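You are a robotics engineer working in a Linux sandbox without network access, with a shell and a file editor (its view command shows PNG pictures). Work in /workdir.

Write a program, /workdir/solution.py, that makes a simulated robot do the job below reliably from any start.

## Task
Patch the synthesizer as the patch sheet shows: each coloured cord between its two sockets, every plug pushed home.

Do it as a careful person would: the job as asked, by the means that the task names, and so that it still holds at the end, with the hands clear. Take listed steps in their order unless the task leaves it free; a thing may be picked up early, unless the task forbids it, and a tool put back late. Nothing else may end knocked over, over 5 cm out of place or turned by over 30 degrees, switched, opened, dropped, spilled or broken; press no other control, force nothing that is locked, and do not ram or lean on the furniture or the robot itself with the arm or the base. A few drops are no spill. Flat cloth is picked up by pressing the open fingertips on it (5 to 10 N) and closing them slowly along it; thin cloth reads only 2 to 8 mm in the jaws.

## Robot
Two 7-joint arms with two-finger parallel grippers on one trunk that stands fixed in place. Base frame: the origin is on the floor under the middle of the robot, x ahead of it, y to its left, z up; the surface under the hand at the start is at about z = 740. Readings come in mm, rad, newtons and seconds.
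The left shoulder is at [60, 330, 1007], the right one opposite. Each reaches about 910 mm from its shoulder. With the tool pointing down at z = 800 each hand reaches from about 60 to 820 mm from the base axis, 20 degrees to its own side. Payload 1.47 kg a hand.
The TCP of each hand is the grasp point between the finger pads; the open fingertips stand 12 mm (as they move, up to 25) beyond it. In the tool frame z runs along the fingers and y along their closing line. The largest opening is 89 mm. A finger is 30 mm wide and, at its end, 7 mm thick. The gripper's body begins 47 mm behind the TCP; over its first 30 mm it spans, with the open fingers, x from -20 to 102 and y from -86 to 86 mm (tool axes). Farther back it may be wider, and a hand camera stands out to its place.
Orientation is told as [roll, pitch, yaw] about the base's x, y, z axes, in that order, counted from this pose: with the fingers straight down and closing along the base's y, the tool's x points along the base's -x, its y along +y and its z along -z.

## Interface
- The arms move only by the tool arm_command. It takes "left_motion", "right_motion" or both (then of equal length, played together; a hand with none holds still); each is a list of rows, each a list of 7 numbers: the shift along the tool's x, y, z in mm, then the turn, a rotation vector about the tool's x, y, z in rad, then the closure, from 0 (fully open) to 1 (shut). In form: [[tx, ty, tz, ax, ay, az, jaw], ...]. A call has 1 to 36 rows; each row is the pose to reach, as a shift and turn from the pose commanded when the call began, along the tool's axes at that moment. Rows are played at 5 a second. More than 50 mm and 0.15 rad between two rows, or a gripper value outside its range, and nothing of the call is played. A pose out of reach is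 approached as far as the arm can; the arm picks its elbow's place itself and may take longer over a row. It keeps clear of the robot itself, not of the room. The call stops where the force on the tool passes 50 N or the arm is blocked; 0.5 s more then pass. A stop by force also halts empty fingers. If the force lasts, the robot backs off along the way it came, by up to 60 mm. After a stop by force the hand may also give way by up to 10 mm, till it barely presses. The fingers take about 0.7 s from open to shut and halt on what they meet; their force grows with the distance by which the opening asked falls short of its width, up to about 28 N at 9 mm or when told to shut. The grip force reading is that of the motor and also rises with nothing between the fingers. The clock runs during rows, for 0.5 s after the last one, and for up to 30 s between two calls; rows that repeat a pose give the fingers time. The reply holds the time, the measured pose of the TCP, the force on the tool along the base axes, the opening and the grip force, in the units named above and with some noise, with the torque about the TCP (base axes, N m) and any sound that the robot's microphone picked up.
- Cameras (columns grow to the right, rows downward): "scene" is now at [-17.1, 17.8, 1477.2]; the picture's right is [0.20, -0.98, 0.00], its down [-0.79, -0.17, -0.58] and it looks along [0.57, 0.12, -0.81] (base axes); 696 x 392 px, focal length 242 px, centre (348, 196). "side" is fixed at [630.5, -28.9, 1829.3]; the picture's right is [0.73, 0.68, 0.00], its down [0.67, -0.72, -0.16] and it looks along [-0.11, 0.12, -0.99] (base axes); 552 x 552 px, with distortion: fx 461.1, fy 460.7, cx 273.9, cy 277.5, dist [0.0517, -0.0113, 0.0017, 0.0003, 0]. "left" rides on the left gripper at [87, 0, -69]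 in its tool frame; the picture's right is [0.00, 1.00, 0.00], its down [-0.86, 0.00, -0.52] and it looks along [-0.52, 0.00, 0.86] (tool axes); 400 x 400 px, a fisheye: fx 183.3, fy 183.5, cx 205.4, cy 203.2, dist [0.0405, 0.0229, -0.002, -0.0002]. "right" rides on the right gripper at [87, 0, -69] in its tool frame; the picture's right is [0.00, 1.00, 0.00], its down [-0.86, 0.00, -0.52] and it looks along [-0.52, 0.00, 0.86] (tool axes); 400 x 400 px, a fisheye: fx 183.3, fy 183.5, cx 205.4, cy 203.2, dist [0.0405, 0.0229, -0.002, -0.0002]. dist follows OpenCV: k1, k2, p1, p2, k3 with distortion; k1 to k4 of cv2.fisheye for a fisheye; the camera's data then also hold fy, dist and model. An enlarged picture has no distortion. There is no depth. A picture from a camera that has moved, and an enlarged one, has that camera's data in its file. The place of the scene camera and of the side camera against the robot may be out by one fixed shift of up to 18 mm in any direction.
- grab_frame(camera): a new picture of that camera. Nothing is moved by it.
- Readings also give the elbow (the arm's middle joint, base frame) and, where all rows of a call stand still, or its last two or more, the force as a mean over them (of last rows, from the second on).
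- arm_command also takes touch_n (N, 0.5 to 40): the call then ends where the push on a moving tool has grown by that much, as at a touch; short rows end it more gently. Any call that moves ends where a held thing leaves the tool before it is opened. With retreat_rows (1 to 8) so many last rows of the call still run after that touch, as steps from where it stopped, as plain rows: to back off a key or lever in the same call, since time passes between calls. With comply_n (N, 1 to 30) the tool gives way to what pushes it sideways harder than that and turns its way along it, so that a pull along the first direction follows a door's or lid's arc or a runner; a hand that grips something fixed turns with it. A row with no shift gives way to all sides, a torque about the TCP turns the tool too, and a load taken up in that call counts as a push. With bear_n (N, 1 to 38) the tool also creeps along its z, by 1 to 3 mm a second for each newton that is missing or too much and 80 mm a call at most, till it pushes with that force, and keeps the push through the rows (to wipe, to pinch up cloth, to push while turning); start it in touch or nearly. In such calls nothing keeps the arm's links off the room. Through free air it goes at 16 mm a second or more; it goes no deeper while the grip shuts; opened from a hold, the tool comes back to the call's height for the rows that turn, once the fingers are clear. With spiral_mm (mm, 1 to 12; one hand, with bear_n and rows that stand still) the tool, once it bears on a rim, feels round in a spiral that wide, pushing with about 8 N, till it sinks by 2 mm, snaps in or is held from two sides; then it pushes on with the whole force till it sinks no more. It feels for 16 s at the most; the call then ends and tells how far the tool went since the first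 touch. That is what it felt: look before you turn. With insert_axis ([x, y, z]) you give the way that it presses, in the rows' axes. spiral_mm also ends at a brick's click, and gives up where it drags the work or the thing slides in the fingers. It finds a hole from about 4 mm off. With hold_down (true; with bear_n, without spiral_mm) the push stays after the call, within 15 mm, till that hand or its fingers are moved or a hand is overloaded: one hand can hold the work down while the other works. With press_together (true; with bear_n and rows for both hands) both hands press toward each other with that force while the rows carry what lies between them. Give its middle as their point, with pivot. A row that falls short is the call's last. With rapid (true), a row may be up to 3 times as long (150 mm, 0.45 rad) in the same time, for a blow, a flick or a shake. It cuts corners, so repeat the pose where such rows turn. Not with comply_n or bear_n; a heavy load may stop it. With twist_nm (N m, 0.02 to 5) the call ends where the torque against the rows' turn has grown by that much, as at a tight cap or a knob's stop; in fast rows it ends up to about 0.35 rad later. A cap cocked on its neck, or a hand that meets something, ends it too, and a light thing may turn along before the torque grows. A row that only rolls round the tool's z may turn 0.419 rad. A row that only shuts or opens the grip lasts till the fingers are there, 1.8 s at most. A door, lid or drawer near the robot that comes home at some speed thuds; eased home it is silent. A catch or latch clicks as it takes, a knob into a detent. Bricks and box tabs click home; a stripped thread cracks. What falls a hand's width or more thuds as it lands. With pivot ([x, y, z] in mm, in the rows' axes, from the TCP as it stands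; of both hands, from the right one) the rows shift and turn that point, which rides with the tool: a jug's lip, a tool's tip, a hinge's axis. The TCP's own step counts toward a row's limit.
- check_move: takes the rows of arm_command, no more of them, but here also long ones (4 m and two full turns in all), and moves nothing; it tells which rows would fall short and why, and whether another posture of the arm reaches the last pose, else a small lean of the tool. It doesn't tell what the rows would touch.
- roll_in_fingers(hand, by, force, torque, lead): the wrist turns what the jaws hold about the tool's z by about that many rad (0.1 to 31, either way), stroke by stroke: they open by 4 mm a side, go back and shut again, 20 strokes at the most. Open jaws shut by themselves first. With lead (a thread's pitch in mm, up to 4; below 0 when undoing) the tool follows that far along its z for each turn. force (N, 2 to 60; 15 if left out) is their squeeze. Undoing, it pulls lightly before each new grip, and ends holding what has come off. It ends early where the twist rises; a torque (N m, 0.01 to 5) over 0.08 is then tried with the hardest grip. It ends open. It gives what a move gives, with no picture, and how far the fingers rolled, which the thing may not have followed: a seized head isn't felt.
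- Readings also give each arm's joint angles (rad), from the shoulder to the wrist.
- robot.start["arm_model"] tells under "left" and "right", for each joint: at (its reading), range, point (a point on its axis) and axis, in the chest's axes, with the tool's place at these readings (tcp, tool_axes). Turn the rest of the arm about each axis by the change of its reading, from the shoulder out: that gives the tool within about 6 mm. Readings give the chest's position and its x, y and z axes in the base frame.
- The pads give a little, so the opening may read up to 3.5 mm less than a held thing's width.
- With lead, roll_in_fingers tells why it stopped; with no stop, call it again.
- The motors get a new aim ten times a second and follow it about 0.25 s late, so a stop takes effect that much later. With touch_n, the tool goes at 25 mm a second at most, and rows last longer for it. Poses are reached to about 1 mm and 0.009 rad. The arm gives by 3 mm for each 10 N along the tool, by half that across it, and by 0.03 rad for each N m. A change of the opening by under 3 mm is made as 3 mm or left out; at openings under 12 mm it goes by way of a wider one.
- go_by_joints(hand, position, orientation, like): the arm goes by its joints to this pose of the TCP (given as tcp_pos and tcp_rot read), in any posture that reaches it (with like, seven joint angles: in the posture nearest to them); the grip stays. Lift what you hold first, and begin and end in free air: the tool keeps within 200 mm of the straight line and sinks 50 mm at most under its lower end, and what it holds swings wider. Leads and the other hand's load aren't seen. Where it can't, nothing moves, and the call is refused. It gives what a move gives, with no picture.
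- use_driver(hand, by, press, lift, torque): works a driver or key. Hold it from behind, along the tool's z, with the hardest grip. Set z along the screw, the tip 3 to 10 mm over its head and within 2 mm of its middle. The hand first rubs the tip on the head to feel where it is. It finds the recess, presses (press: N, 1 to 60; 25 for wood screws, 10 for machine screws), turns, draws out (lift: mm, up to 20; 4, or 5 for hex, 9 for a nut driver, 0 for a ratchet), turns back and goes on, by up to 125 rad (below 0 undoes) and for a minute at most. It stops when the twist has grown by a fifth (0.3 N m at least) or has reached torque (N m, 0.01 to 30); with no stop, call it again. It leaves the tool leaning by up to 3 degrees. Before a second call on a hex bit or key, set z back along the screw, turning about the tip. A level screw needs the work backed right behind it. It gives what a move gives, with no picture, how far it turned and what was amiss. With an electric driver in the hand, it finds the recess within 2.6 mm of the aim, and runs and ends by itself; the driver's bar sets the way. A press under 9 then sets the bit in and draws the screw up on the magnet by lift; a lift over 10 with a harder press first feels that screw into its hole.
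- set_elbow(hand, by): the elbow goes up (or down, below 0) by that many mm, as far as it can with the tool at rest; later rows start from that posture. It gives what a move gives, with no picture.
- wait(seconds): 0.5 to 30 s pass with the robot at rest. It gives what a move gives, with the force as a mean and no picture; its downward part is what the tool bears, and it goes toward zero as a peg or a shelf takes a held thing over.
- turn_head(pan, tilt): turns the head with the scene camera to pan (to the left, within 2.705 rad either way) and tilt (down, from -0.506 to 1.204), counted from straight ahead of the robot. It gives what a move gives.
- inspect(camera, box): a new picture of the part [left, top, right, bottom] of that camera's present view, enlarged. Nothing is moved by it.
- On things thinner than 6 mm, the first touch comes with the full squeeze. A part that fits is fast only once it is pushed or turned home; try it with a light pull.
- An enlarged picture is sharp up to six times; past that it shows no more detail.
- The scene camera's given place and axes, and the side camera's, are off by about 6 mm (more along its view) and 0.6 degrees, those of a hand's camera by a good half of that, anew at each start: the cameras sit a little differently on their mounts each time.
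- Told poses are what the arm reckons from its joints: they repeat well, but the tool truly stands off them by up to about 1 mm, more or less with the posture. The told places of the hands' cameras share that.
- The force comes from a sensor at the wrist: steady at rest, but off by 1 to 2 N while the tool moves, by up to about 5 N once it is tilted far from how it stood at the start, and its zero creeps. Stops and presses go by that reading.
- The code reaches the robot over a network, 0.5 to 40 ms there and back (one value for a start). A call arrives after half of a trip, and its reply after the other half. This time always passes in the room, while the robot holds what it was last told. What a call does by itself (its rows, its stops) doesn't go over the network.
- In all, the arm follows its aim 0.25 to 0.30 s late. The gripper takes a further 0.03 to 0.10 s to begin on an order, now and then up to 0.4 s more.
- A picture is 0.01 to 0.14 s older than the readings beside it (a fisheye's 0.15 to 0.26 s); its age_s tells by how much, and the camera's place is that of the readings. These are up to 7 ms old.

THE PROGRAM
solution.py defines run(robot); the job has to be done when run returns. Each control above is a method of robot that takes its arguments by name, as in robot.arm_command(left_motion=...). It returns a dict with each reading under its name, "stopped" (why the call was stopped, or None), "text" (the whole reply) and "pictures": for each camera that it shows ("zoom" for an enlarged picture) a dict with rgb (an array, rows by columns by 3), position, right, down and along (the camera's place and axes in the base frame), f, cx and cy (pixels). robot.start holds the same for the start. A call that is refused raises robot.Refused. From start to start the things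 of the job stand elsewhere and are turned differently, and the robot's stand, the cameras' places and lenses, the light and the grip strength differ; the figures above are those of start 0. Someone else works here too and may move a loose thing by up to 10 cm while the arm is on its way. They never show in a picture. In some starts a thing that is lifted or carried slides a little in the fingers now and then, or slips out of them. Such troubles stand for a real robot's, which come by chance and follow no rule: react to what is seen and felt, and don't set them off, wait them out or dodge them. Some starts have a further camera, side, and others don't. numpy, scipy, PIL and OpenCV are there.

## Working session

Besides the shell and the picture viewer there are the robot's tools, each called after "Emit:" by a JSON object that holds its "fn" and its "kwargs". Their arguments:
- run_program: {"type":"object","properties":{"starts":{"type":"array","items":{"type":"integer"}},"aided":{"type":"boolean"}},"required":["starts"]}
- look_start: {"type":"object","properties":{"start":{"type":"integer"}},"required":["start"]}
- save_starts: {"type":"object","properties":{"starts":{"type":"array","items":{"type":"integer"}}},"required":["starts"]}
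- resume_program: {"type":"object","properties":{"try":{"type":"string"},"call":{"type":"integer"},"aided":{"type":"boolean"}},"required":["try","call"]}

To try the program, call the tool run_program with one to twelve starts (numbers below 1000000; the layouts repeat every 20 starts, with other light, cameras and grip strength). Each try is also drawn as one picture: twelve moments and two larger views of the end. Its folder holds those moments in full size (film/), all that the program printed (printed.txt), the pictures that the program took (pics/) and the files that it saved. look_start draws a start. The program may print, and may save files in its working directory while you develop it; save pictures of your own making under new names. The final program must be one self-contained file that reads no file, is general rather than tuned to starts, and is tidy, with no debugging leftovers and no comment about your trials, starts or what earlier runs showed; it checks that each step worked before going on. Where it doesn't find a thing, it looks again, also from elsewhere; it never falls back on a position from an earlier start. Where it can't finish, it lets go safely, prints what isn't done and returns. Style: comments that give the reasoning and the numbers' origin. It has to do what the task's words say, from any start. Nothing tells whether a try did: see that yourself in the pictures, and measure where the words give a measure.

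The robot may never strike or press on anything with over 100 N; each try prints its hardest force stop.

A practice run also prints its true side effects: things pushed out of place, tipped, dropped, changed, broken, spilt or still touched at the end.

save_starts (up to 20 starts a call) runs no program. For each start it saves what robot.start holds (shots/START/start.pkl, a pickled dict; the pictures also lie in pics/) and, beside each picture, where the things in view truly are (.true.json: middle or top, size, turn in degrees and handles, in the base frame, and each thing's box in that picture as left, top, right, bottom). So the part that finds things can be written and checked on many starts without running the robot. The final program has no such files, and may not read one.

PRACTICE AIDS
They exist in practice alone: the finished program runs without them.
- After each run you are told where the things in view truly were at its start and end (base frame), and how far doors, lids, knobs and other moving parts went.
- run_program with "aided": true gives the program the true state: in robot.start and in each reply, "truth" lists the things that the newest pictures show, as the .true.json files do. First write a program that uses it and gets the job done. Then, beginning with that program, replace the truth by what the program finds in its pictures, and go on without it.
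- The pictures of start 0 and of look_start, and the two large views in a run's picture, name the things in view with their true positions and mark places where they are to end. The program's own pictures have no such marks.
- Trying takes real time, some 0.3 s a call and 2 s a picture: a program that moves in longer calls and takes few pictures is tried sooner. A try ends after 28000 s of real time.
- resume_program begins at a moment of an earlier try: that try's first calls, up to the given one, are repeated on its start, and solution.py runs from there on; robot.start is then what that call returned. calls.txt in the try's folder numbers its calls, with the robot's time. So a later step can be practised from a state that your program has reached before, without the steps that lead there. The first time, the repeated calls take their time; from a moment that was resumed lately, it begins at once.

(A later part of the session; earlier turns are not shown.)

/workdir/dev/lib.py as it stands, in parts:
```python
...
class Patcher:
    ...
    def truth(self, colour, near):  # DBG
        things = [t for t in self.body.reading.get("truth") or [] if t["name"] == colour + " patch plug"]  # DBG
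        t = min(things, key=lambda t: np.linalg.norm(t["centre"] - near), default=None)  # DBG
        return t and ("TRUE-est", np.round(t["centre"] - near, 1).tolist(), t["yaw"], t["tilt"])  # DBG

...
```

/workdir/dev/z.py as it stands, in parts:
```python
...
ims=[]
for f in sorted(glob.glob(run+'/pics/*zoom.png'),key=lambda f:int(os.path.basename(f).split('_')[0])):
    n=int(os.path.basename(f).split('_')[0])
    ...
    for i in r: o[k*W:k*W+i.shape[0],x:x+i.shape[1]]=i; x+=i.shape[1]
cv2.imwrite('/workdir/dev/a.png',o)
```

Emit:
{"fn": "run_program", "kwargs": {"starts": [40,41,42,43,44,45,46,47,49,50,56,57]}}

```text
start 40: the program ran to its end; ended at 2012 s after 1152 calls; force stops 0; side effects: none; picture: runs/033_start40/film.png
truly, at the start (base frame, mm): white patch cord middle [671.0, -214.0, 743.0]; white patch plug middle [569.0, -189.0, 747.0], turned -93.0 degrees; white patch plug middle [567.0, -229.0, 747.0], turned -93.0 degrees; red patch cord middle [502.0, 272.0, 743.0]; red patch plug middle [398.0, 284.0, 747.0], turned -85.0 degrees; red patch plug middle [402.0, 245.0, 747.0], turned -86.0 degrees; yellow patch cord middle [500.0, -306.0, 743.0]; yellow patch plug middle [407.0, -260.0, 747.0], turned -105.0 degrees; yellow patch plug middle [396.0, -298.0, 747.0], turned -105.0 degrees; blue patch cord middle [511.0, 201.0, 743.0]; blue patch plug middle [407.0, 195.0, 747.0], turned -76.0 degrees; blue patch plug middle [416.0, 157.0, 747.0], turned -76.0 degrees; green patch cord middle [484.0, 529.0, 743.0]; green patch plug middle [391.0, 482.0, 747.0], turned -52.0 degrees; green patch plug middle [416.0, 451.0, 747.0], turned -52.0 degrees; orange patch cord middle [729.0, -279.0, 743.0]
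truly, at the end (base frame, mm): white patch cord middle [607.0, 124.0, 835.0]; white patch plug middle [584.0, 62.0, 795.0], turned -44.0 degrees; white patch plug middle [583.0, 108.0, 795.0], turned 63.0 degrees; red patch cord middle [549.0, 47.0, 837.0]; red patch plug middle [585.0, 16.0, 795.0], turned -60.0 degrees; red patch plug middle [547.0, 61.0, 795.0], turned 68.0 degrees; yellow patch cord middle [523.0, -15.0, 875.0]; yellow patch plug middle [587.0, -76.0, 795.0], turned -21.0 degrees; yellow patch plug middle [510.0, 60.0, 795.0], turned 96.0 degrees; blue patch cord middle [509.0, -7.0, 868.0]; blue patch plug middle [586.0, -30.0, 795.0], turned -47.0 degrees; blue patch plug middle [511.0, 15.0, 795.0], turned 51.0 degrees; green patch cord middle [577.0, -67.0, 821.0]; green patch plug middle [512.0, -32.0, 795.0], turned 68.0 degrees; green patch plug middle [588.0, -122.0, 795.0], turned 42.0 degrees; orange patch cord middle [531.0, -88.0, 820.0]
All 7 cords are patched.

start 41: the program ran to its end; ended at 1944 s after 1001 calls; force stops 0; side effects: none; picture: runs/033_start41/film.png
truly, at the start (base frame, mm): white patch cord middle [508.0, -161.0, 743.0]; white patch plug middle [424.0, -96.0, 747.0], turned -101.0 degrees; white patch plug middle [417.0, -135.0, 747.0], turned -101.0 degrees; red patch cord middle [533.0, 329.0, 743.0]; red patch plug middle [432.0, 301.0, 747.0], turned -63.0 degrees; red patch plug middle [450.0, 265.0, 747.0], turned -63.0 degrees; yellow patch cord middle [684.0, -439.0, 743.0]; yellow patch plug middle [581.0, -424.0, 747.0], turned -87.0 degrees; yellow patch plug middle [582.0, -464.0, 747.0], turned -88.0 degrees; blue patch cord middle [512.0, 139.0, 743.0];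 blue patch plug middle [409.0, 159.0, 747.0], turned -90.0 degrees; blue patch plug middle [409.0, 119.0, 747.0], turned -90.0 degrees; green patch cord middle [697.0, 505.0, 743.0]; green patch plug middle [598.0, 470.0, 747.0], turned -59.0 degrees; green patch plug middle [619.0, 436.0, 747.0], turned -59.0 degrees; orange patch cord middle [530.0, -364.0, 743.0]
truly, at the end (base frame, mm): white patch cord middle [615.0, 45.0, 889.0]; white patch plug middle [594.0, 80.0, 795.0], turned -134.0 degrees; white patch plug middle [602.0, 34.0, 795.0], turned -5.0 degrees; red patch cord middle [575.0, 45.0, 829.0]; red patch plug middle [609.0, -11.0, 795.0], turned -16.0 degrees; red patch plug middle [565.0, 28.0, 795.0], turned 32.0 degrees; yellow patch cord middle [567.0, -40.0, 885.0]; yellow patch plug middle [529.0, 22.0, 795.0], turned 172.0 degrees; yellow patch plug middle [624.0, -102.0, 795.0], turned 13.0 degrees; blue patch cord middle [541.0, -39.0, 870.0]; blue patch plug middle [536.0, -23.0, 795.0], turned 172.0 degrees; blue patch plug middle [617.0, -56.0, 795.0], turned -19.0 degrees; green patch cord middle [571.0, -112.0, 827.0]; green patch plug middle [544.0, -68.0, 795.0], turned -81.0 degrees; green patch plug middle [632.0, -147.0, 795.0], turned 125.0 degrees; orange patch cord middle [573.0, -96.0, 831.0]
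All 7 cords are patched.

start 42: the program ran to its end; ended at 1416 s after 693 calls; force stops 0; side effects: none; picture: runs/033_start42/film.png
truly, at the start (base frame, mm): white patch cord middle [661.0, -129.0, 743.0]; white patch plug middle [557.0, -138.0, 747.0], turned -74.0 degrees; white patch plug middle [568.0, -176.0, 747.0], turned -74.0 degrees; red patch cord middle [568.0, 324.0, 743.0]; red patch plug middle [464.0, 312.0, 747.0], turned -72.0 degrees; red patch plug middle [476.0, 274.0, 747.0], turned -72.0 degrees; yellow patch cord middle [633.0, -399.0, 743.0]; yellow patch plug middle [561.0, -324.0, 747.0], turned -125.0 degrees; yellow patch plug middle [538.0, -356.0, 747.0], turned -125.0 degrees; blue patch cord middle [793.0, 263.0, 743.0]; blue patch plug middle [703.0, 274.0, 747.0], turned -89.0 degrees; blue patch plug middle [704.0, 234.0, 747.0], turned -89.0 degrees; green patch cord middle [734.0, 516.0, 743.0]; green patch plug middle [633.0, 543.0, 747.0], turned -94.0 degrees; green patch plug middle [630.0, 504.0, 747.0], turned -94.0 degrees; orange patch cord middle [682.0, -257.0, 743.0]
truly, at the end (base frame, mm): white patch cord middle [614.0, 171.0, 816.0]; white patch plug middle [600.0, 164.0, 795.0], turned 170.0 degrees; white patch plug middle [602.0, 118.0, 795.0], turned 87.0 degrees; red patch cord middle [600.0, 125.0, 857.0]; red patch plug middle [604.0, 72.0, 795.0], turned -158.0 degrees; red patch plug middle [565.0, 117.0, 795.0], turned 38.0 degrees; yellow patch cord middle [558.0, 35.0, 827.0]; yellow patch plug middle [528.0, 115.0, 795.0], turned 174.0 degrees; yellow patch plug middle [608.0, -20.0, 795.0], turned 118.0 degrees; blue patch cord middle [579.0, 43.0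, 828.0]; blue patch plug middle [530.0, 69.0, 795.0], turned 38.0 degrees; blue patch plug middle [606.0, 26.0, 795.0], turned -13.0 degrees; green patch cord middle [534.0, -40.0, 849.0]; green patch plug middle [610.0, -66.0, 795.0], turned 30.0 degrees; green patch plug middle [532.0, 23.0, 795.0], turned 68.0 degrees; orange patch cord middle [588.0, -41.0, 837.0]
All 7 cords are patched.

start 43: the program ran to its end; ended at 3744 s after 2414 calls; force stops 0; side effects: none; picture: runs/033_start43/film.png
truly, at the start (base frame, mm): white patch cord middle [671.0, -218.0, 743.0]; white patch plug middle [572.0, -184.0, 747.0], turned -98.0 degrees; white patch plug middle [566.0, -224.0, 747.0], turned -98.0 degrees; red patch cord middle [820.0, 281.0, 743.0]; red patch plug middle [723.0, 321.0, 747.0], turned -101.0 degrees; red patch plug middle [715.0, 282.0, 747.0], turned -101.0 degrees; yellow patch cord middle [647.0, -320.0, 743.0]; yellow patch plug middle [542.0, -328.0, 747.0], turned -60.0 degrees; yellow patch plug middle [562.0, -362.0, 747.0], turned -60.0 degrees; blue patch cord middle [677.0, 246.0, 743.0]; blue patch plug middle [576.0, 274.0, 747.0], turned -94.0 degrees; blue patch plug middle [573.0, 234.0, 747.0], turned -94.0 degrees; green patch cord middle [607.0, 413.0, 743.0]; green patch plug middle [503.0, 421.0, 747.0], turned -83.0 degrees; green patch plug middle [508.0, 381.0, 747.0], turned -83.0 degrees; orange patch cord middle [775.0, -292.0, 743.0]
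truly, at the end (base frame, mm): white patch cord middle [660.0, 136.0, 821.0]; white patch plug middle [672.0, 71.0, 795.0], turned 33.0 degrees; white patch plug middle [679.0, 116.0, 795.0], turned 60.0 degrees; red patch cord middle [610.0, 53.0, 825.0]; red patch plug middle [636.0, 76.0, 795.0], turned 17.0 degrees; red patch plug middle [666.0, 25.0, 795.0], turned 175.0 degrees; yellow patch cord middle [623.0, 15.0, 831.0]; yellow patch plug middle [652.0, -66.0, 795.0], turned 44.0 degrees; yellow patch plug middle [599.0, 81.0, 795.0], turned -131.0 degrees; blue patch cord middle [630.0, 20.0, 839.0]; blue patch plug middle [592.0, 36.0, 795.0], turned -137.0 degrees; blue patch plug middle [659.0, -20.0, 795.0], turned 42.0 degrees; green patch cord middle [590.0, -84.0, 849.0]; green patch plug middle [646.0, -111.0, 795.0], turned 117.0 degrees; green patch plug middle [586.0, -10.0, 795.0], turned 24.0 degrees; orange patch cord middle [564.0, -67.0, 838.0]
Trying again: the blue plug does not sit straight in the jaws
Trying again: the left hand holds 0.0 mm, not the blue plug's 6.4
Trying again: the blue plug does not come out
All 7 cords are patched.

start 44: the program ran to its end; ended at 1469 s after 724 calls; force stops 0; side effects: none; picture: runs/033_start44/film.png
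truly, at the start (base frame, mm): white patch cord middle [636.0, -229.0, 743.0]; white patch plug middle [539.0, -190.0, 747.0], turned -100.0 degrees; white patch plug middle [531.0, -230.0, 747.0], turned -101.0 degrees; red patch cord middle [610.0, 316.0, 743.0]; red patch plug middle [506.0, 325.0, 747.0], turned -84.0 degrees; red patch plug middle [511.0, 284.0, 747.0], turned -83.0 degrees; yellow patch cord middle [637.0, -467.0, 743.0]; yellow patch plug middle [563.0, -394.0, 747.0], turned -124.0 degrees; yellow patch plug middle [541.0, -427.0, 747.0], turned -124.0 degrees; blue patch cord middle [487.0, 123.0, 743.0]; blue patch plug middle [402.0, 125.0, 747.0], turned -106.0 degrees; blue patch plug middle [391.0, 87.0, 747.0], turned -106.0 degrees; green patch cord middle [502.0, 393.0, 743.0]; green patch plug middle [399.0, 412.0, 747.0], turned -89.0 degrees; green patch plug middle [400.0, 372.0, 747.0], turned -89.0 degrees; orange patch cord middle [711.0, -338.0, 743.0]
truly, at the end (base frame, mm): white patch cord middle [530.0, 111.0, 834.0]; white patch plug middle [578.0, 73.0, 795.0], turned -27.0 degrees; white patch plug middle [570.0, 119.0, 795.0], turned 132.0 degrees; red patch cord middle [528.0, 25.0, 824.0]; red patch plug middle [542.0, 67.0, 795.0], turned 69.0 degrees; red patch plug middle [587.0, 28.0, 795.0], turned 173.0 degrees; yellow patch cord middle [542.0, -4.0, 882.0]; yellow patch plug middle [506.0, 60.0, 795.0], turned 95.0 degrees; yellow patch plug middle [603.0, -62.0, 795.0], turned -97.0 degrees; blue patch cord middle [542.0, -41.0, 828.0]; blue patch plug middle [514.0, 15.0, 795.0], turned -171.0 degrees; blue patch plug middle [595.0, -17.0, 795.0], turned 40.0 degrees; green patch cord middle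 [544.0, -93.0, 832.0]; green patch plug middle [612.0, -107.0, 795.0], turned 105.0 degrees; green patch plug middle [522.0, -30.0, 795.0], turned 40.0 degrees; orange patch cord middle [534.0, -100.0, 820.0]
All 7 cords are patched.

start 45: the program ran to its end; ended at 1473 s after 725 calls; force stops 0; side effects: none; picture: runs/033_start45/film.png
truly, at the start (base frame, mm): white patch cord middle [607.0, -214.0, 743.0]; white patch plug middle [523.0, -152.0, 747.0], turned -115.0 degrees; white patch plug middle [506.0, -189.0, 747.0], turned -115.0 degrees; red patch cord middle [649.0, 378.0, 744.0]; red patch plug middle [549.0, 342.0, 747.0], turned -60.0 degrees; red patch plug middle [573.0, 308.0, 747.0], turned -61.0 degrees; yellow patch cord middle [620.0, -329.0, 743.0]; yellow patch plug middle [520.0, -299.0, 747.0], turned -96.0 degrees; yellow patch plug middle [516.0, -338.0, 747.0], turned -96.0 degrees; blue patch cord middle [632.0, 212.0, 743.0]; blue patch plug middle [527.0, 215.0, 747.0], turned -80.0 degrees; blue patch plug middle [534.0, 175.0, 747.0], turned -80.0 degrees; green patch cord middle [654.0, 414.0, 744.0]; green patch plug middle [554.0, 442.0, 747.0], turned -93.0 degrees; green patch plug middle [550.0, 406.0, 747.0], turned -96.0 degrees; orange patch cord middle [779.0, -281.0, 743.0]
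truly, at the end (base frame, mm): white patch cord middle [704.0, 91.0, 822.0]; white patch plug middle [686.0, 134.0, 795.0], turned -179.0 degrees; white patch plug middle [687.0, 88.0, 795.0], turned 80.0 degrees; red patch cord middle [629.0, 48.0, 828.0]; red patch plug middle [650.0, 87.0, 795.0], turned 44.0 degrees; red patch plug middle [688.0, 42.0, 795.0], turned -166.0 degrees; yellow patch cord middle [614.0, 7.0, 864.0]; yellow patch plug middle [691.0, -50.0, 795.0], turned 58.0 degrees; yellow patch plug middle [614.0, 86.0, 795.0], turned 92.0 degrees; blue patch cord middle [620.0, 16.0, 849.0]; blue patch plug middle [690.0, -4.0, 795.0], turned -24.0 degrees; blue patch plug middle [614.0, 40.0, 795.0], turned 47.0 degrees; green patch cord middle [628.0, -71.0, 871.0]; green patch plug middle [692.0, -96.0, 795.0], turned -133.0 degrees; green patch plug middle [616.0, -6.0, 795.0], turned -124.0 degrees; orange patch cord middle [633.0, -59.0, 851.0]
Trying again: the fingers met something beside the red plug
All 7 cords are patched.

start 46: the program ran to its end; ended at 1415 s after 688 calls; force stops 0; side effects: none; picture: runs/033_start46/film.png
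truly, at the start (base frame, mm): white patch cord middle [662.0, -374.0, 743.0]; white patch plug middle [565.0, -336.0, 747.0], turned -100.0 degrees; white patch plug middle [558.0, -375.0, 747.0], turned -100.0 degrees; red patch cord middle [554.0, 204.0, 744.0]; red patch plug middle [458.0, 157.0, 747.0], turned -56.0 degrees; red patch plug middle [484.0, 130.0, 747.0], turned -55.0 degrees; yellow patch cord middle [636.0, -615.0, 743.0]; yellow patch plug middle [561.0, -542.0, 747.0], turned -124.0 degrees; yellow patch plug middle [539.0, -575.0, 747.0], turned -124.0 degrees; blue patch cord middle [675.0, 43.0, 743.0]; blue patch plug middle [586.0, 97.0, 747.0], turned -110.0 degrees; blue patch plug middle [572.0, 60.0, 747.0], turned -110.0 degrees; green patch cord middle [546.0, 242.0, 745.0]; green patch plug middle [479.0, 320.0, 747.0], turned -124.0 degrees; green patch plug middle [438.0, 268.0, 747.0], turned -112.0 degrees; orange patch cord middle [734.0, -393.0, 745.0]
truly, at the end (base frame, mm): white patch cord middle [597.0, -3.0, 829.0]; white patch plug middle [633.0, -64.0, 795.0], turned -22.0 degrees; white patch plug middle [629.0, -18.0, 795.0], turned 89.0 degrees; red patch cord middle [599.0, -65.0, 848.0]; red patch plug middle [596.0, -67.0, 795.0], turned 56.0 degrees; red patch plug middle [637.0, -109.0, 795.0], turned 47.0 degrees; yellow patch cord middle [585.0, -147.0, 879.0]; yellow patch plug middle [560.0, -71.0, 795.0], turned 173.0 degrees; yellow patch plug middle [646.0, -201.0, 795.0], turned 37.0 degrees; blue patch cord middle [580.0, -143.0, 876.0]; blue patch plug middle [564.0, -116.0, 795.0], turned 67.0 degrees; blue patch plug middle [642.0, -155.0, 795.0], turned 70.0 degrees; green patch cord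 middle [590.0, -226.0, 858.0]; green patch plug middle [650.0, -247.0, 795.0], turned -165.0 degrees; green patch plug middle [568.0, -162.0, 795.0], turned 85.0 degrees; orange patch cord middle [565.0, -218.0, 852.0]
All 7 cords are patched.

start 47: the program ran to its end; ended at 2073 s after 1160 calls; force stops 0; side effects: none; picture: runs/033_start47/film.png
truly, at the start (base frame, mm): white patch cord middle [631.0, -187.0, 743.0]; white patch plug middle [542.0, -132.0, 747.0], turned -111.0 degrees; white patch plug middle [528.0, -169.0, 747.0], turned -111.0 degrees; red patch cord middle [603.0, 356.0, 743.0]; red patch plug middle [502.0, 383.0, 747.0], turned -93.0 degrees; red patch plug middle [500.0, 343.0, 747.0], turned -93.0 degrees; yellow patch cord middle [676.0, -340.0, 743.0]; yellow patch plug middle [576.0, -312.0, 747.0], turned -95.0 degrees; yellow patch plug middle [572.0, -352.0, 747.0], turned -95.0 degrees; blue patch cord middle [765.0, 272.0, 743.0]; blue patch plug middle [663.0, 293.0, 747.0], turned -91.0 degrees; blue patch plug middle [662.0, 253.0, 747.0], turned -91.0 degrees; green patch cord middle [806.0, 493.0, 743.0]; green patch plug middle [703.0, 512.0, 747.0], turned -89.0 degrees; green patch plug middle [704.0, 472.0, 747.0], turned -89.0 degrees; orange patch cord middle [727.0, -258.0, 743.0]
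truly, at the end (base frame, mm): white patch cord middle [542.0, 190.0, 826.0]; white patch plug middle [579.0, 137.0, 795.0], turned -63.0 degrees; white patch plug middle [570.0, 182.0, 795.0], turned 108.0 degrees; red patch cord middle [553.0, 145.0, 847.0]; red patch plug middle [587.0, 92.0, 795.0], turned 79.0 degrees; red patch plug middle [542.0, 130.0, 795.0], turned -51.0 degrees; yellow patch cord middle [528.0, 64.0, 844.0]; yellow patch plug middle [603.0, 1.0, 795.0], turned 67.0 degrees; yellow patch plug middle [506.0, 124.0, 795.0], turned 91.0 degrees; blue patch cord middle [527.0, 49.0, 879.0]; blue patch plug middle [514.0, 78.0, 795.0], turned 36.0 degrees; blue patch plug middle [595.0, 47.0, 795.0], turned 178.0 degrees; green patch cord middle [583.0, 21.0, 840.0]; green patch plug middle [612.0, -44.0, 795.0], turned -44.0 degrees; green patch plug middle [522.0, 33.0, 795.0], turned 155.0 degrees; orange patch cord middle [552.0, 11.0, 824.0]
All 7 cords are patched.

start 49: the program ran to its end; ended at 1684 s after 861 calls; force stops 0; side effects: none; picture: runs/033_start49/film.png
truly, at the start (base frame, mm): white patch cord middle [751.0, -315.0, 743.0]; white patch plug middle [656.0, -271.0, 747.0], turned -104.0 degrees; white patch plug middle [647.0, -310.0, 747.0], turned -104.0 degrees; red patch cord middle [662.0, 195.0, 743.0]; red patch plug middle [562.0, 227.0, 747.0], turned -96.0 degrees; red patch plug middle [557.0, 187.0, 747.0], turned -96.0 degrees; yellow patch cord middle [809.0, -527.0, 743.0]; yellow patch plug middle [710.0, -493.0, 747.0], turned -99.0 degrees; yellow patch plug middle [704.0, -532.0, 747.0], turned -99.0 degrees; blue patch cord middle [798.0, 130.0, 743.0]; blue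 patch plug middle [695.0, 148.0, 747.0], turned -89.0 degrees; blue patch plug middle [695.0, 108.0, 747.0], turned -89.0 degrees; green patch cord middle [689.0, 350.0, 743.0]; green patch plug middle [612.0, 420.0, 747.0], turned -121.0 degrees; green patch plug middle [591.0, 385.0, 747.0], turned -121.0 degrees; orange patch cord middle [642.0, -349.0, 743.0]
truly, at the end (base frame, mm): white patch cord middle [657.0, 29.0, 823.0]; white patch plug middle [694.0, -13.0, 795.0], turned -5.0 degrees; white patch plug middle [701.0, 33.0, 795.0], turned 149.0 degrees; red patch cord middle [656.0, -6.0, 849.0]; red patch plug middle [658.0, -8.0, 795.0], turned -11.0 degrees; red patch plug middle [688.0, -59.0, 795.0], turned 39.0 degrees; yellow patch cord middle [627.0, -90.0, 829.0]; yellow patch plug middle [621.0, -3.0, 795.0], turned 151.0 degrees; yellow patch plug middle [676.0, -150.0, 795.0], turned 155.0 degrees; blue patch cord middle [675.0, -75.0, 854.0]; blue patch plug middle [615.0, -49.0, 795.0], turned 100.0 degrees; blue patch plug middle [682.0, -104.0, 795.0], turned 41.0 degrees; green patch cord middle [608.0, -162.0, 862.0]; green patch plug middle [609.0, -94.0, 795.0], turned 89.0 degrees; green patch plug middle [670.0, -195.0, 795.0], turned 42.0 degrees; orange patch cord middle [615.0, -157.0, 819.0]
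All 7 cords are patched.

start 50: the program ran to its end; ended at 3098 s after 1784 calls; force stops 0; side effects: none; picture: runs/033_start50/film.png
truly, at the start (base frame, mm): white patch cord middle [655.0, -267.0, 743.0]; white patch plug middle [554.0, -242.0, 747.0], turned -93.0 degrees; white patch plug middle [552.0, -281.0, 747.0], turned -93.0 degrees; red patch cord middle [533.0, 203.0, 743.0]; red patch plug middle [429.0, 189.0, 747.0], turned -71.0 degrees; red patch plug middle [442.0, 151.0, 747.0], turned -71.0 degrees; yellow patch cord middle [687.0, -369.0, 743.0]; yellow patch plug middle [588.0, -402.0, 747.0], turned -61.0 degrees; yellow patch plug middle [607.0, -436.0, 747.0], turned -61.0 degrees; blue patch cord middle [731.0, 171.0, 743.0]; blue patch plug middle [628.0, 192.0, 747.0], turned -90.0 degrees; blue patch plug middle [628.0, 152.0, 747.0], turned -91.0 degrees; green patch cord middle [758.0, 476.0, 743.0]; green patch plug middle [658.0, 445.0, 747.0], turned -61.0 degrees; green patch plug middle [677.0, 410.0, 747.0], turned -61.0 degrees; orange patch cord middle [538.0, -377.0, 743.0]
truly, at the end (base frame, mm): white patch cord middle [594.0, 58.0, 816.0]; white patch plug middle [584.0, 58.0, 795.0], turned 129.0 degrees; white patch plug middle [580.0, 12.0, 795.0], turned 86.0 degrees; red patch cord middle [532.0, -28.0, 835.0]; red patch plug middle [543.0, 16.0, 795.0], turned 110.0 degrees; red patch plug middle [576.0, -34.0, 795.0], turned -3.0 degrees; yellow patch cord middle [521.0, -58.0, 878.0]; yellow patch plug middle [568.0, -125.0, 795.0], turned -91.0 degrees; yellow patch plug middle [506.0, 19.0, 795.0], turned -134.0 degrees; blue patch cord middle [513.0, -81.0, 832.0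]; blue patch plug middle [502.0, -27.0, 795.0], turned 89.0 degrees; blue patch plug middle [572.0, -79.0, 795.0], turned 28.0 degrees; green patch cord middle [495.0, -127.0, 869.0]; green patch plug middle [564.0, -171.0, 795.0], turned 1.0 degrees; green patch plug middle [498.0, -73.0, 795.0], turned 10.0 degrees; orange patch cord middle [527.0, -111.0, 817.0]
Trying again: the purple plug did not go home
Trying again: the purple plug did not go home
Trying again: the left hand holds 0.0 mm, not the purple plug's 6.4
Trying again: the purple plug is not seen clearly
All 7 cords are patched.

start 56: the program ran to its end; ended at 1539 s after 751 calls; force stops 0; side effects: none; picture: runs/033_start56/film.png
truly, at the start (base frame, mm): white patch cord middle [683.0, -231.0, 743.0]; white patch plug middle [579.0, -220.0, 747.0], turned -85.0 degrees; white patch plug middle [583.0, -260.0, 747.0], turned -85.0 degrees; red patch cord middle [555.0, 203.0, 743.0]; red patch plug middle [467.0, 213.0, 747.0], turned -108.0 degrees; red patch plug middle [455.0, 176.0, 747.0], turned -108.0 degrees; yellow patch cord middle [615.0, -473.0, 743.0]; yellow patch plug middle [536.0, -404.0, 747.0], turned -120.0 degrees; yellow patch plug middle [516.0, -439.0, 747.0], turned -120.0 degrees; blue patch cord middle [699.0, 151.0, 743.0]; blue patch plug middle [609.0, 205.0, 747.0], turned -110.0 degrees; blue patch plug middle [596.0, 167.0, 747.0], turned -110.0 degrees; green patch cord middle [573.0, 399.0, 743.0]; green patch plug middle [490.0, 463.0, 747.0], turned -116.0 degrees; green patch plug middle [473.0, 427.0, 747.0], turned -116.0 degrees; orange patch cord middle [639.0, -304.0, 743.0]
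truly, at the end (base frame, mm): white patch cord middle [609.0, 94.0, 824.0]; white patch plug middle [592.0, 39.0, 795.0], turned -7.0 degrees; white patch plug middle [584.0, 84.0, 795.0], turned 64.0 degrees; red patch cord middle [554.0, -2.0, 858.0]; red patch plug middle [600.0, -6.0, 795.0], turned 39.0 degrees; red patch plug middle [555.0, 33.0, 795.0], turned -31.0 degrees; yellow patch cord middle [565.0, -29.0, 883.0]; yellow patch plug middle [616.0, -97.0, 795.0], turned -120.0 degrees; yellow patch plug middle [519.0, 26.0, 795.0], turned 152.0 degrees; blue patch cord middle [555.0, 0.0, 863.0]; blue patch plug middle [527.0, -19.0, 795.0], turned 48.0 degrees; blue patch plug middle [608.0, -52.0, 795.0], turned 44.0 degrees; green patch cord middle [575.0, -81.0, 837.0]; green patch plug middle [535.0, -65.0, 795.0], turned 157.0 degrees; green patch plug middle [624.0, -142.0, 795.0], turned 104.0 degrees; orange patch cord middle [539.0, -128.0, 854.0]
Trying again: the fingers met something beside the white plug
All 7 cords are patched.

start 57: the program ran to its end; ended at 2450 s after 1409 calls; force stops 0; side effects: none; picture: runs/033_start57/film.png
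truly, at the start (base frame, mm): white patch cord middle [755.0, -256.0, 743.0]; white patch plug middle [653.0, -233.0, 747.0], turned -91.0 degrees; white patch plug middle [652.0, -273.0, 747.0], turned -92.0 degrees; red patch cord middle [733.0, 239.0, 743.0]; red patch plug middle [632.0, 268.0, 747.0], turned -95.0 degrees; red patch plug middle [629.0, 228.0, 747.0], turned -95.0 degrees; yellow patch cord middle [796.0, -417.0, 743.0]; yellow patch plug middle [692.0, -426.0, 747.0], turned -74.0 degrees; yellow patch plug middle [702.0, -464.0, 747.0], turned -74.0 degrees; blue patch cord middle [726.0, 175.0, 743.0]; blue patch plug middle [623.0, 196.0, 747.0], turned -90.0 degrees; blue patch plug middle [623.0, 156.0, 747.0], turned -90.0 degrees; green patch cord middle [607.0, 349.0, 743.0]; green patch plug middle [517.0, 313.0, 747.0], turned -71.0 degrees; green patch plug middle [531.0, 275.0, 747.0], turned -71.0 degrees; orange patch cord middle [731.0, -330.0, 743.0]
truly, at the end (base frame, mm): white patch cord middle [670.0, 58.0, 817.0]; white patch plug middle [703.0, 21.0, 795.0], turned 52.0 degrees; white patch plug middle [718.0, 65.0, 795.0], turned 163.0 degrees; red patch cord middle [715.0, 8.0, 860.0]; red patch plug middle [668.0, 33.0, 795.0], turned 69.0 degrees; red patch plug middle [688.0, -22.0, 795.0], turned -95.0 degrees; yellow patch cord middle [602.0, -32.0, 851.0]; yellow patch plug middle [658.0, -109.0, 795.0], turned 29.0 degrees; yellow patch plug middle [633.0, 45.0, 795.0], turned 112.0 degrees; blue patch cord middle [615.0, -47.0, 811.0]; blue patch plug middle [618.0, 1.0, 795.0], turned 57.0 degrees; blue patch plug middle [673.0, -66.0, 795.0], turned 62.0 degrees; green patch cord middle [646.0, -95.0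, 865.0]; green patch plug middle [603.0, -42.0, 795.0], turned 134.0 degrees; green patch plug middle [643.0, -153.0, 795.0], turned 162.0 degrees; orange patch cord middle [660.0, -134.0, 820.0]
Trying again: the green plug does not sit straight in the jaws
All 7 cords are patched.
```

```bash
cd /workdir
mkdir -p dev/src_033; cp src/*.py dev/src_033/; python3 dev/st.py 033_start{40,41,42,43,44,45,46,47,49,50,56,57}
cat > dev/end.py <<'E'
"""end.py RUNNO: the last zoom picture of each start"""
import sys,glob,os,cv2,numpy as np
ims=[]
for d in sorted(glob.glob(f'/workdir/runs/{sys.argv[1]}_start*'),key=lambda d:int(d.split('start')[1])):
    fs=sorted(glob.glob(d+'/pics/*zoom.png'),key=lambda f:int(os.path.basename(f).split('_')[0]))
    im=cv2.imread(fs[-1]); h,w=im.shape[:2]; k=float(sys.argv[2]) if len(sys.argv)>2 else 0.17
    im=im[int(h*k):int(h*(1-k*0.8)),int(w*k*1.2):int(w*(1-k*1.2))]; im=cv2.resize(im,(500,340),interpolation=cv2.INTER_CUBIC)
    cv2.putText(im,d.split('start')[1],(2,14),0,0.55,(0,255,255),1); ims.append(im)
ims+=[np.zeros_like(ims[0])]*(-len(ims)%3)
cv2.imwrite('/workdir/dev/a.png',np.vstack([np.hstack(ims[i:i+3]) for i in range(0,len(ims),3)]))
E
python3 dev/end.py 033
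```

```text
40 w00+ w01S(192) o15+ o14+(71) r11S r02+(-22) p10+ p13+(37) b22S/f3 b03+(188) g23+ g05+(225) y21S/f4 y04S(-131)/f2
41 w01S U162 w01+ w00+(159) o14S o15+(220) r11+ r02+(128) p10S/f7 p13S(-13) b22+ b03+(158) g05+ g23+(183) y21+ y04+(174)
42 w01+ w00+(84) o15+ o14+(-32) r11+ r02+(-109) p10+ p13+(-70) g23+ g05+(-67) y21+ y04+(-61) b22+ b03+(-15)
43 w00+/f2 w01S(10) o14+ o15+(-34) r11S r02+(-38) p10S p13+(-246) b22+ !1674 U1683 g05S/f10 g23+(217) y21+ y04S(-13) !2370 b22S/f2 !3189 U3215 b22S/f2 b03S(-64)/f5
44 w00+ w01S(-112) o15+ o14+(-21) r11+ r02+(-46) p13+ p10S(26) b22+ b03+(175) g05+ g23S(193) y21+ y04+(-43)
45 w00+ w01+(-17) o15S o14+(9) r11+ rlay !567 r02+(-15) p13+ p10+(18) b22+ b03+(188) g23+ g05+(245) y21+ y04+(-47)
46 w00+ w01+(-85) o14+ o15+(232) r11+ r02+(188) p10+ p13+(237) g23+ g05+(235) b22+ b03+(142) y21S y04+(182)
47 w00+ w01S(221) o14+ o15+(0) r11S r02+(-53) p13+ p10+(35) g23S g05+(-29) y21S/f2 y04+(-45) b22+ b03S(-98)/f7
49 w00+ w01+(-32) o15+ o14S(56) r11+/f2 r02+(163)/f2 p10S/f2 p13+(-1) g23+ g05+(196) b22S/f2 b03S(-231) y21+ y04+(-19)
50 w01+/f2 w00+(16) o14+ o15+(-198) r11+ r02S(211) p13X/f7[1274 40 40] p10+ p13X(239)/f8[2032 38 40] !2081 !2099 U2109 p13+ p10+(56) b22+ b03+(167) g23+/f4 g05+(-87) y21S y04S(215)
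56 w00+ !195 w01+(201) o14+/f2 o15+(258) r11+ r02+(185) p10+ p13+(-42) b22+ b03+(102) g05S g23+(111) y21+ y04+(146)
57 w00+ w01+(18) o15+/f2 o14+(64) r11+ r02+(-267) p10+ p13+(-34) b22+ b03+(168) g05+ !1756 U1767 y21+ y04S(-37) g05+ g23S(145)/f3
```

View /workdir/dev/a.png

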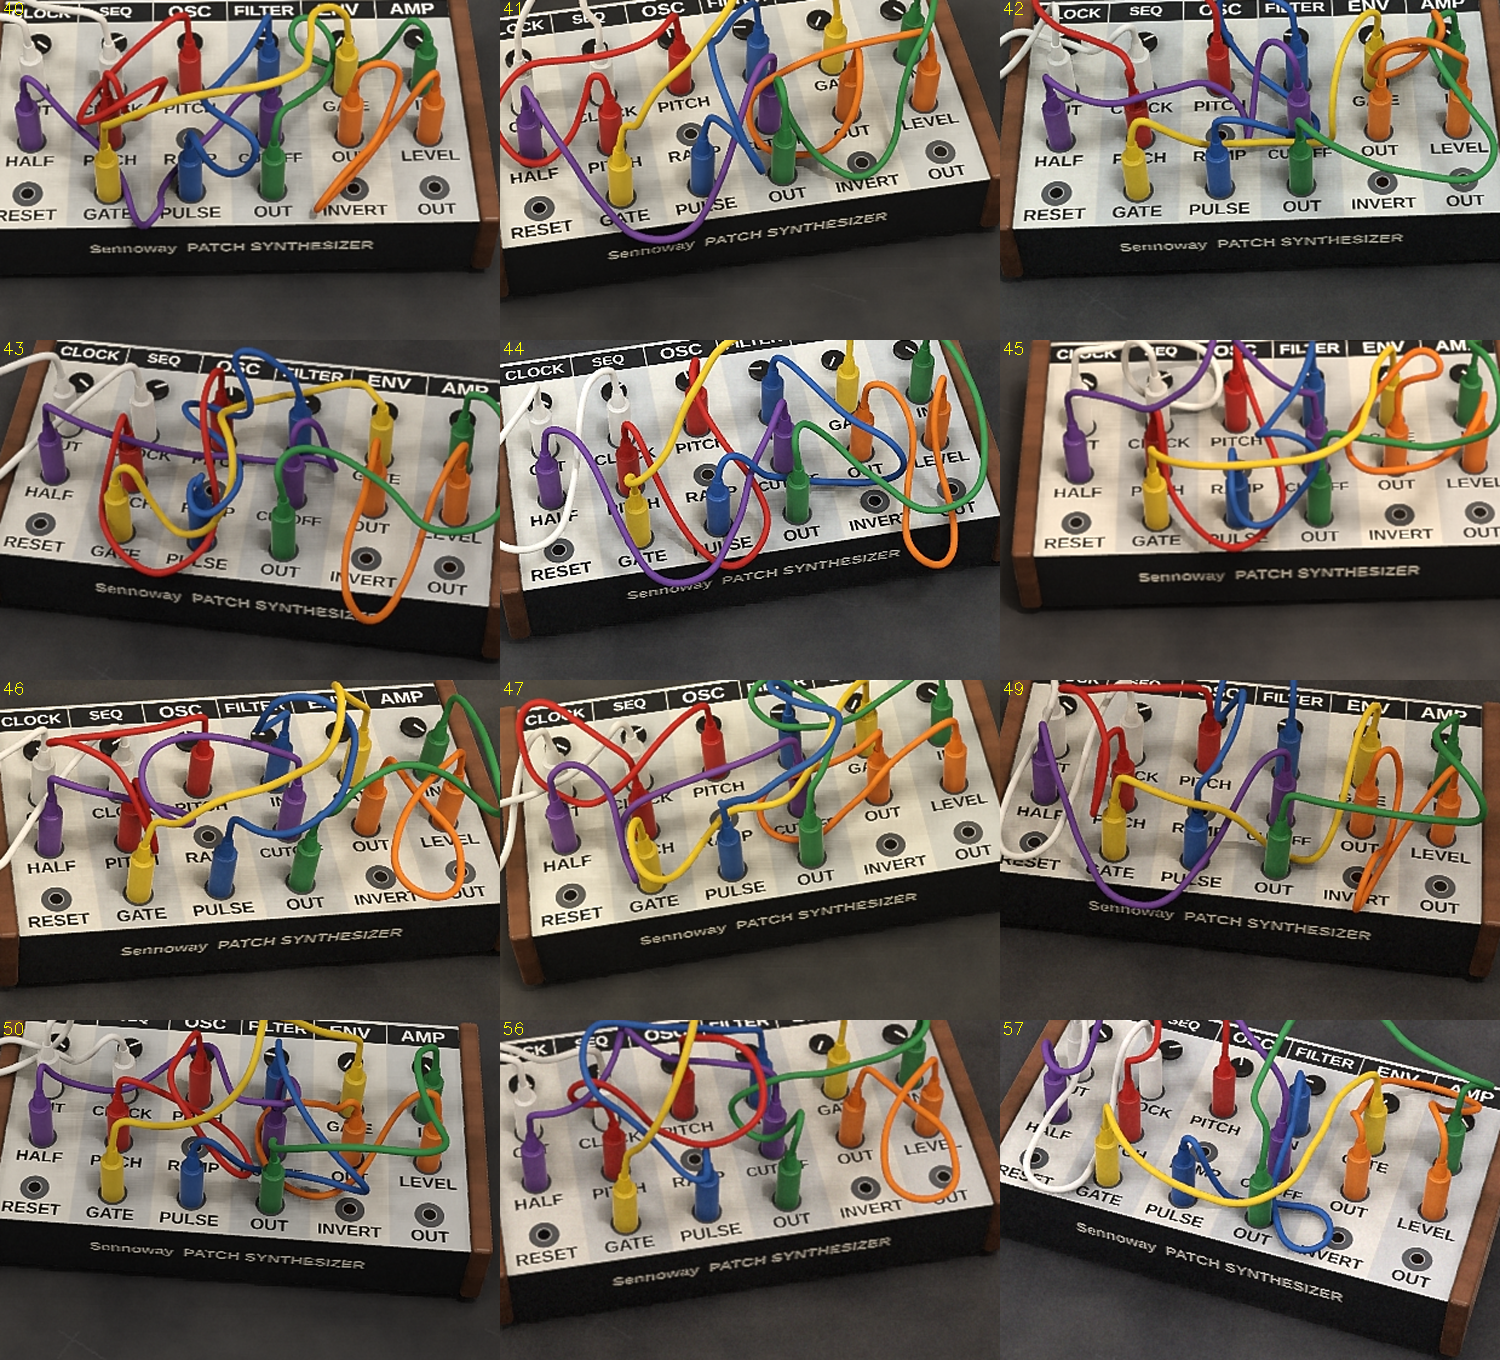

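```bash
cd /workdir; ls; wc -l src/*.py; cat dev/b.sh
```

```text
dev
pics
room0.pkl
runs
shots
solution.py
src
start0
  132 src/00_head.py
   69 src/10_view.py
  138 src/20_panel.py
  141 src/30_plugs.py
   82 src/40_sheet.py
   82 src/50_arm.py
  126 src/55_body.py
   45 src/58_room.py
  310 src/60_plan.py
  678 src/70_task.py
 1803 total
#!/bin/bash
# dev/lib.py = all of src. 's': solution.py without the DBG lines; 'd [steps]': with them (+snapshots);
# 'r RUN CALL [steps]': resume from a snapshot; '-': debug build plus stdin
cd /workdir; cat src/*.py > dev/lib.py
case "$1" in
-) cat dev/lib.py dev/dbg.py - > solution.py;;
d) cat dev/lib.py dev/dbg.py > solution.py; [ -n "$2" ] && echo "MOST_STEPS = $2" >> solution.py;;
r) cat dev/lib.py dev/dbg.py > solution.py; echo "RESUME = '/workdir/runs/$2/state_$3.pkl'" >> solution.py; [ -n "$4" ] && echo "MOST_STEPS = $4" >> solution.py;;
s) grep -v '# DBG$' dev/lib.py > solution.py;;
esac; true
```

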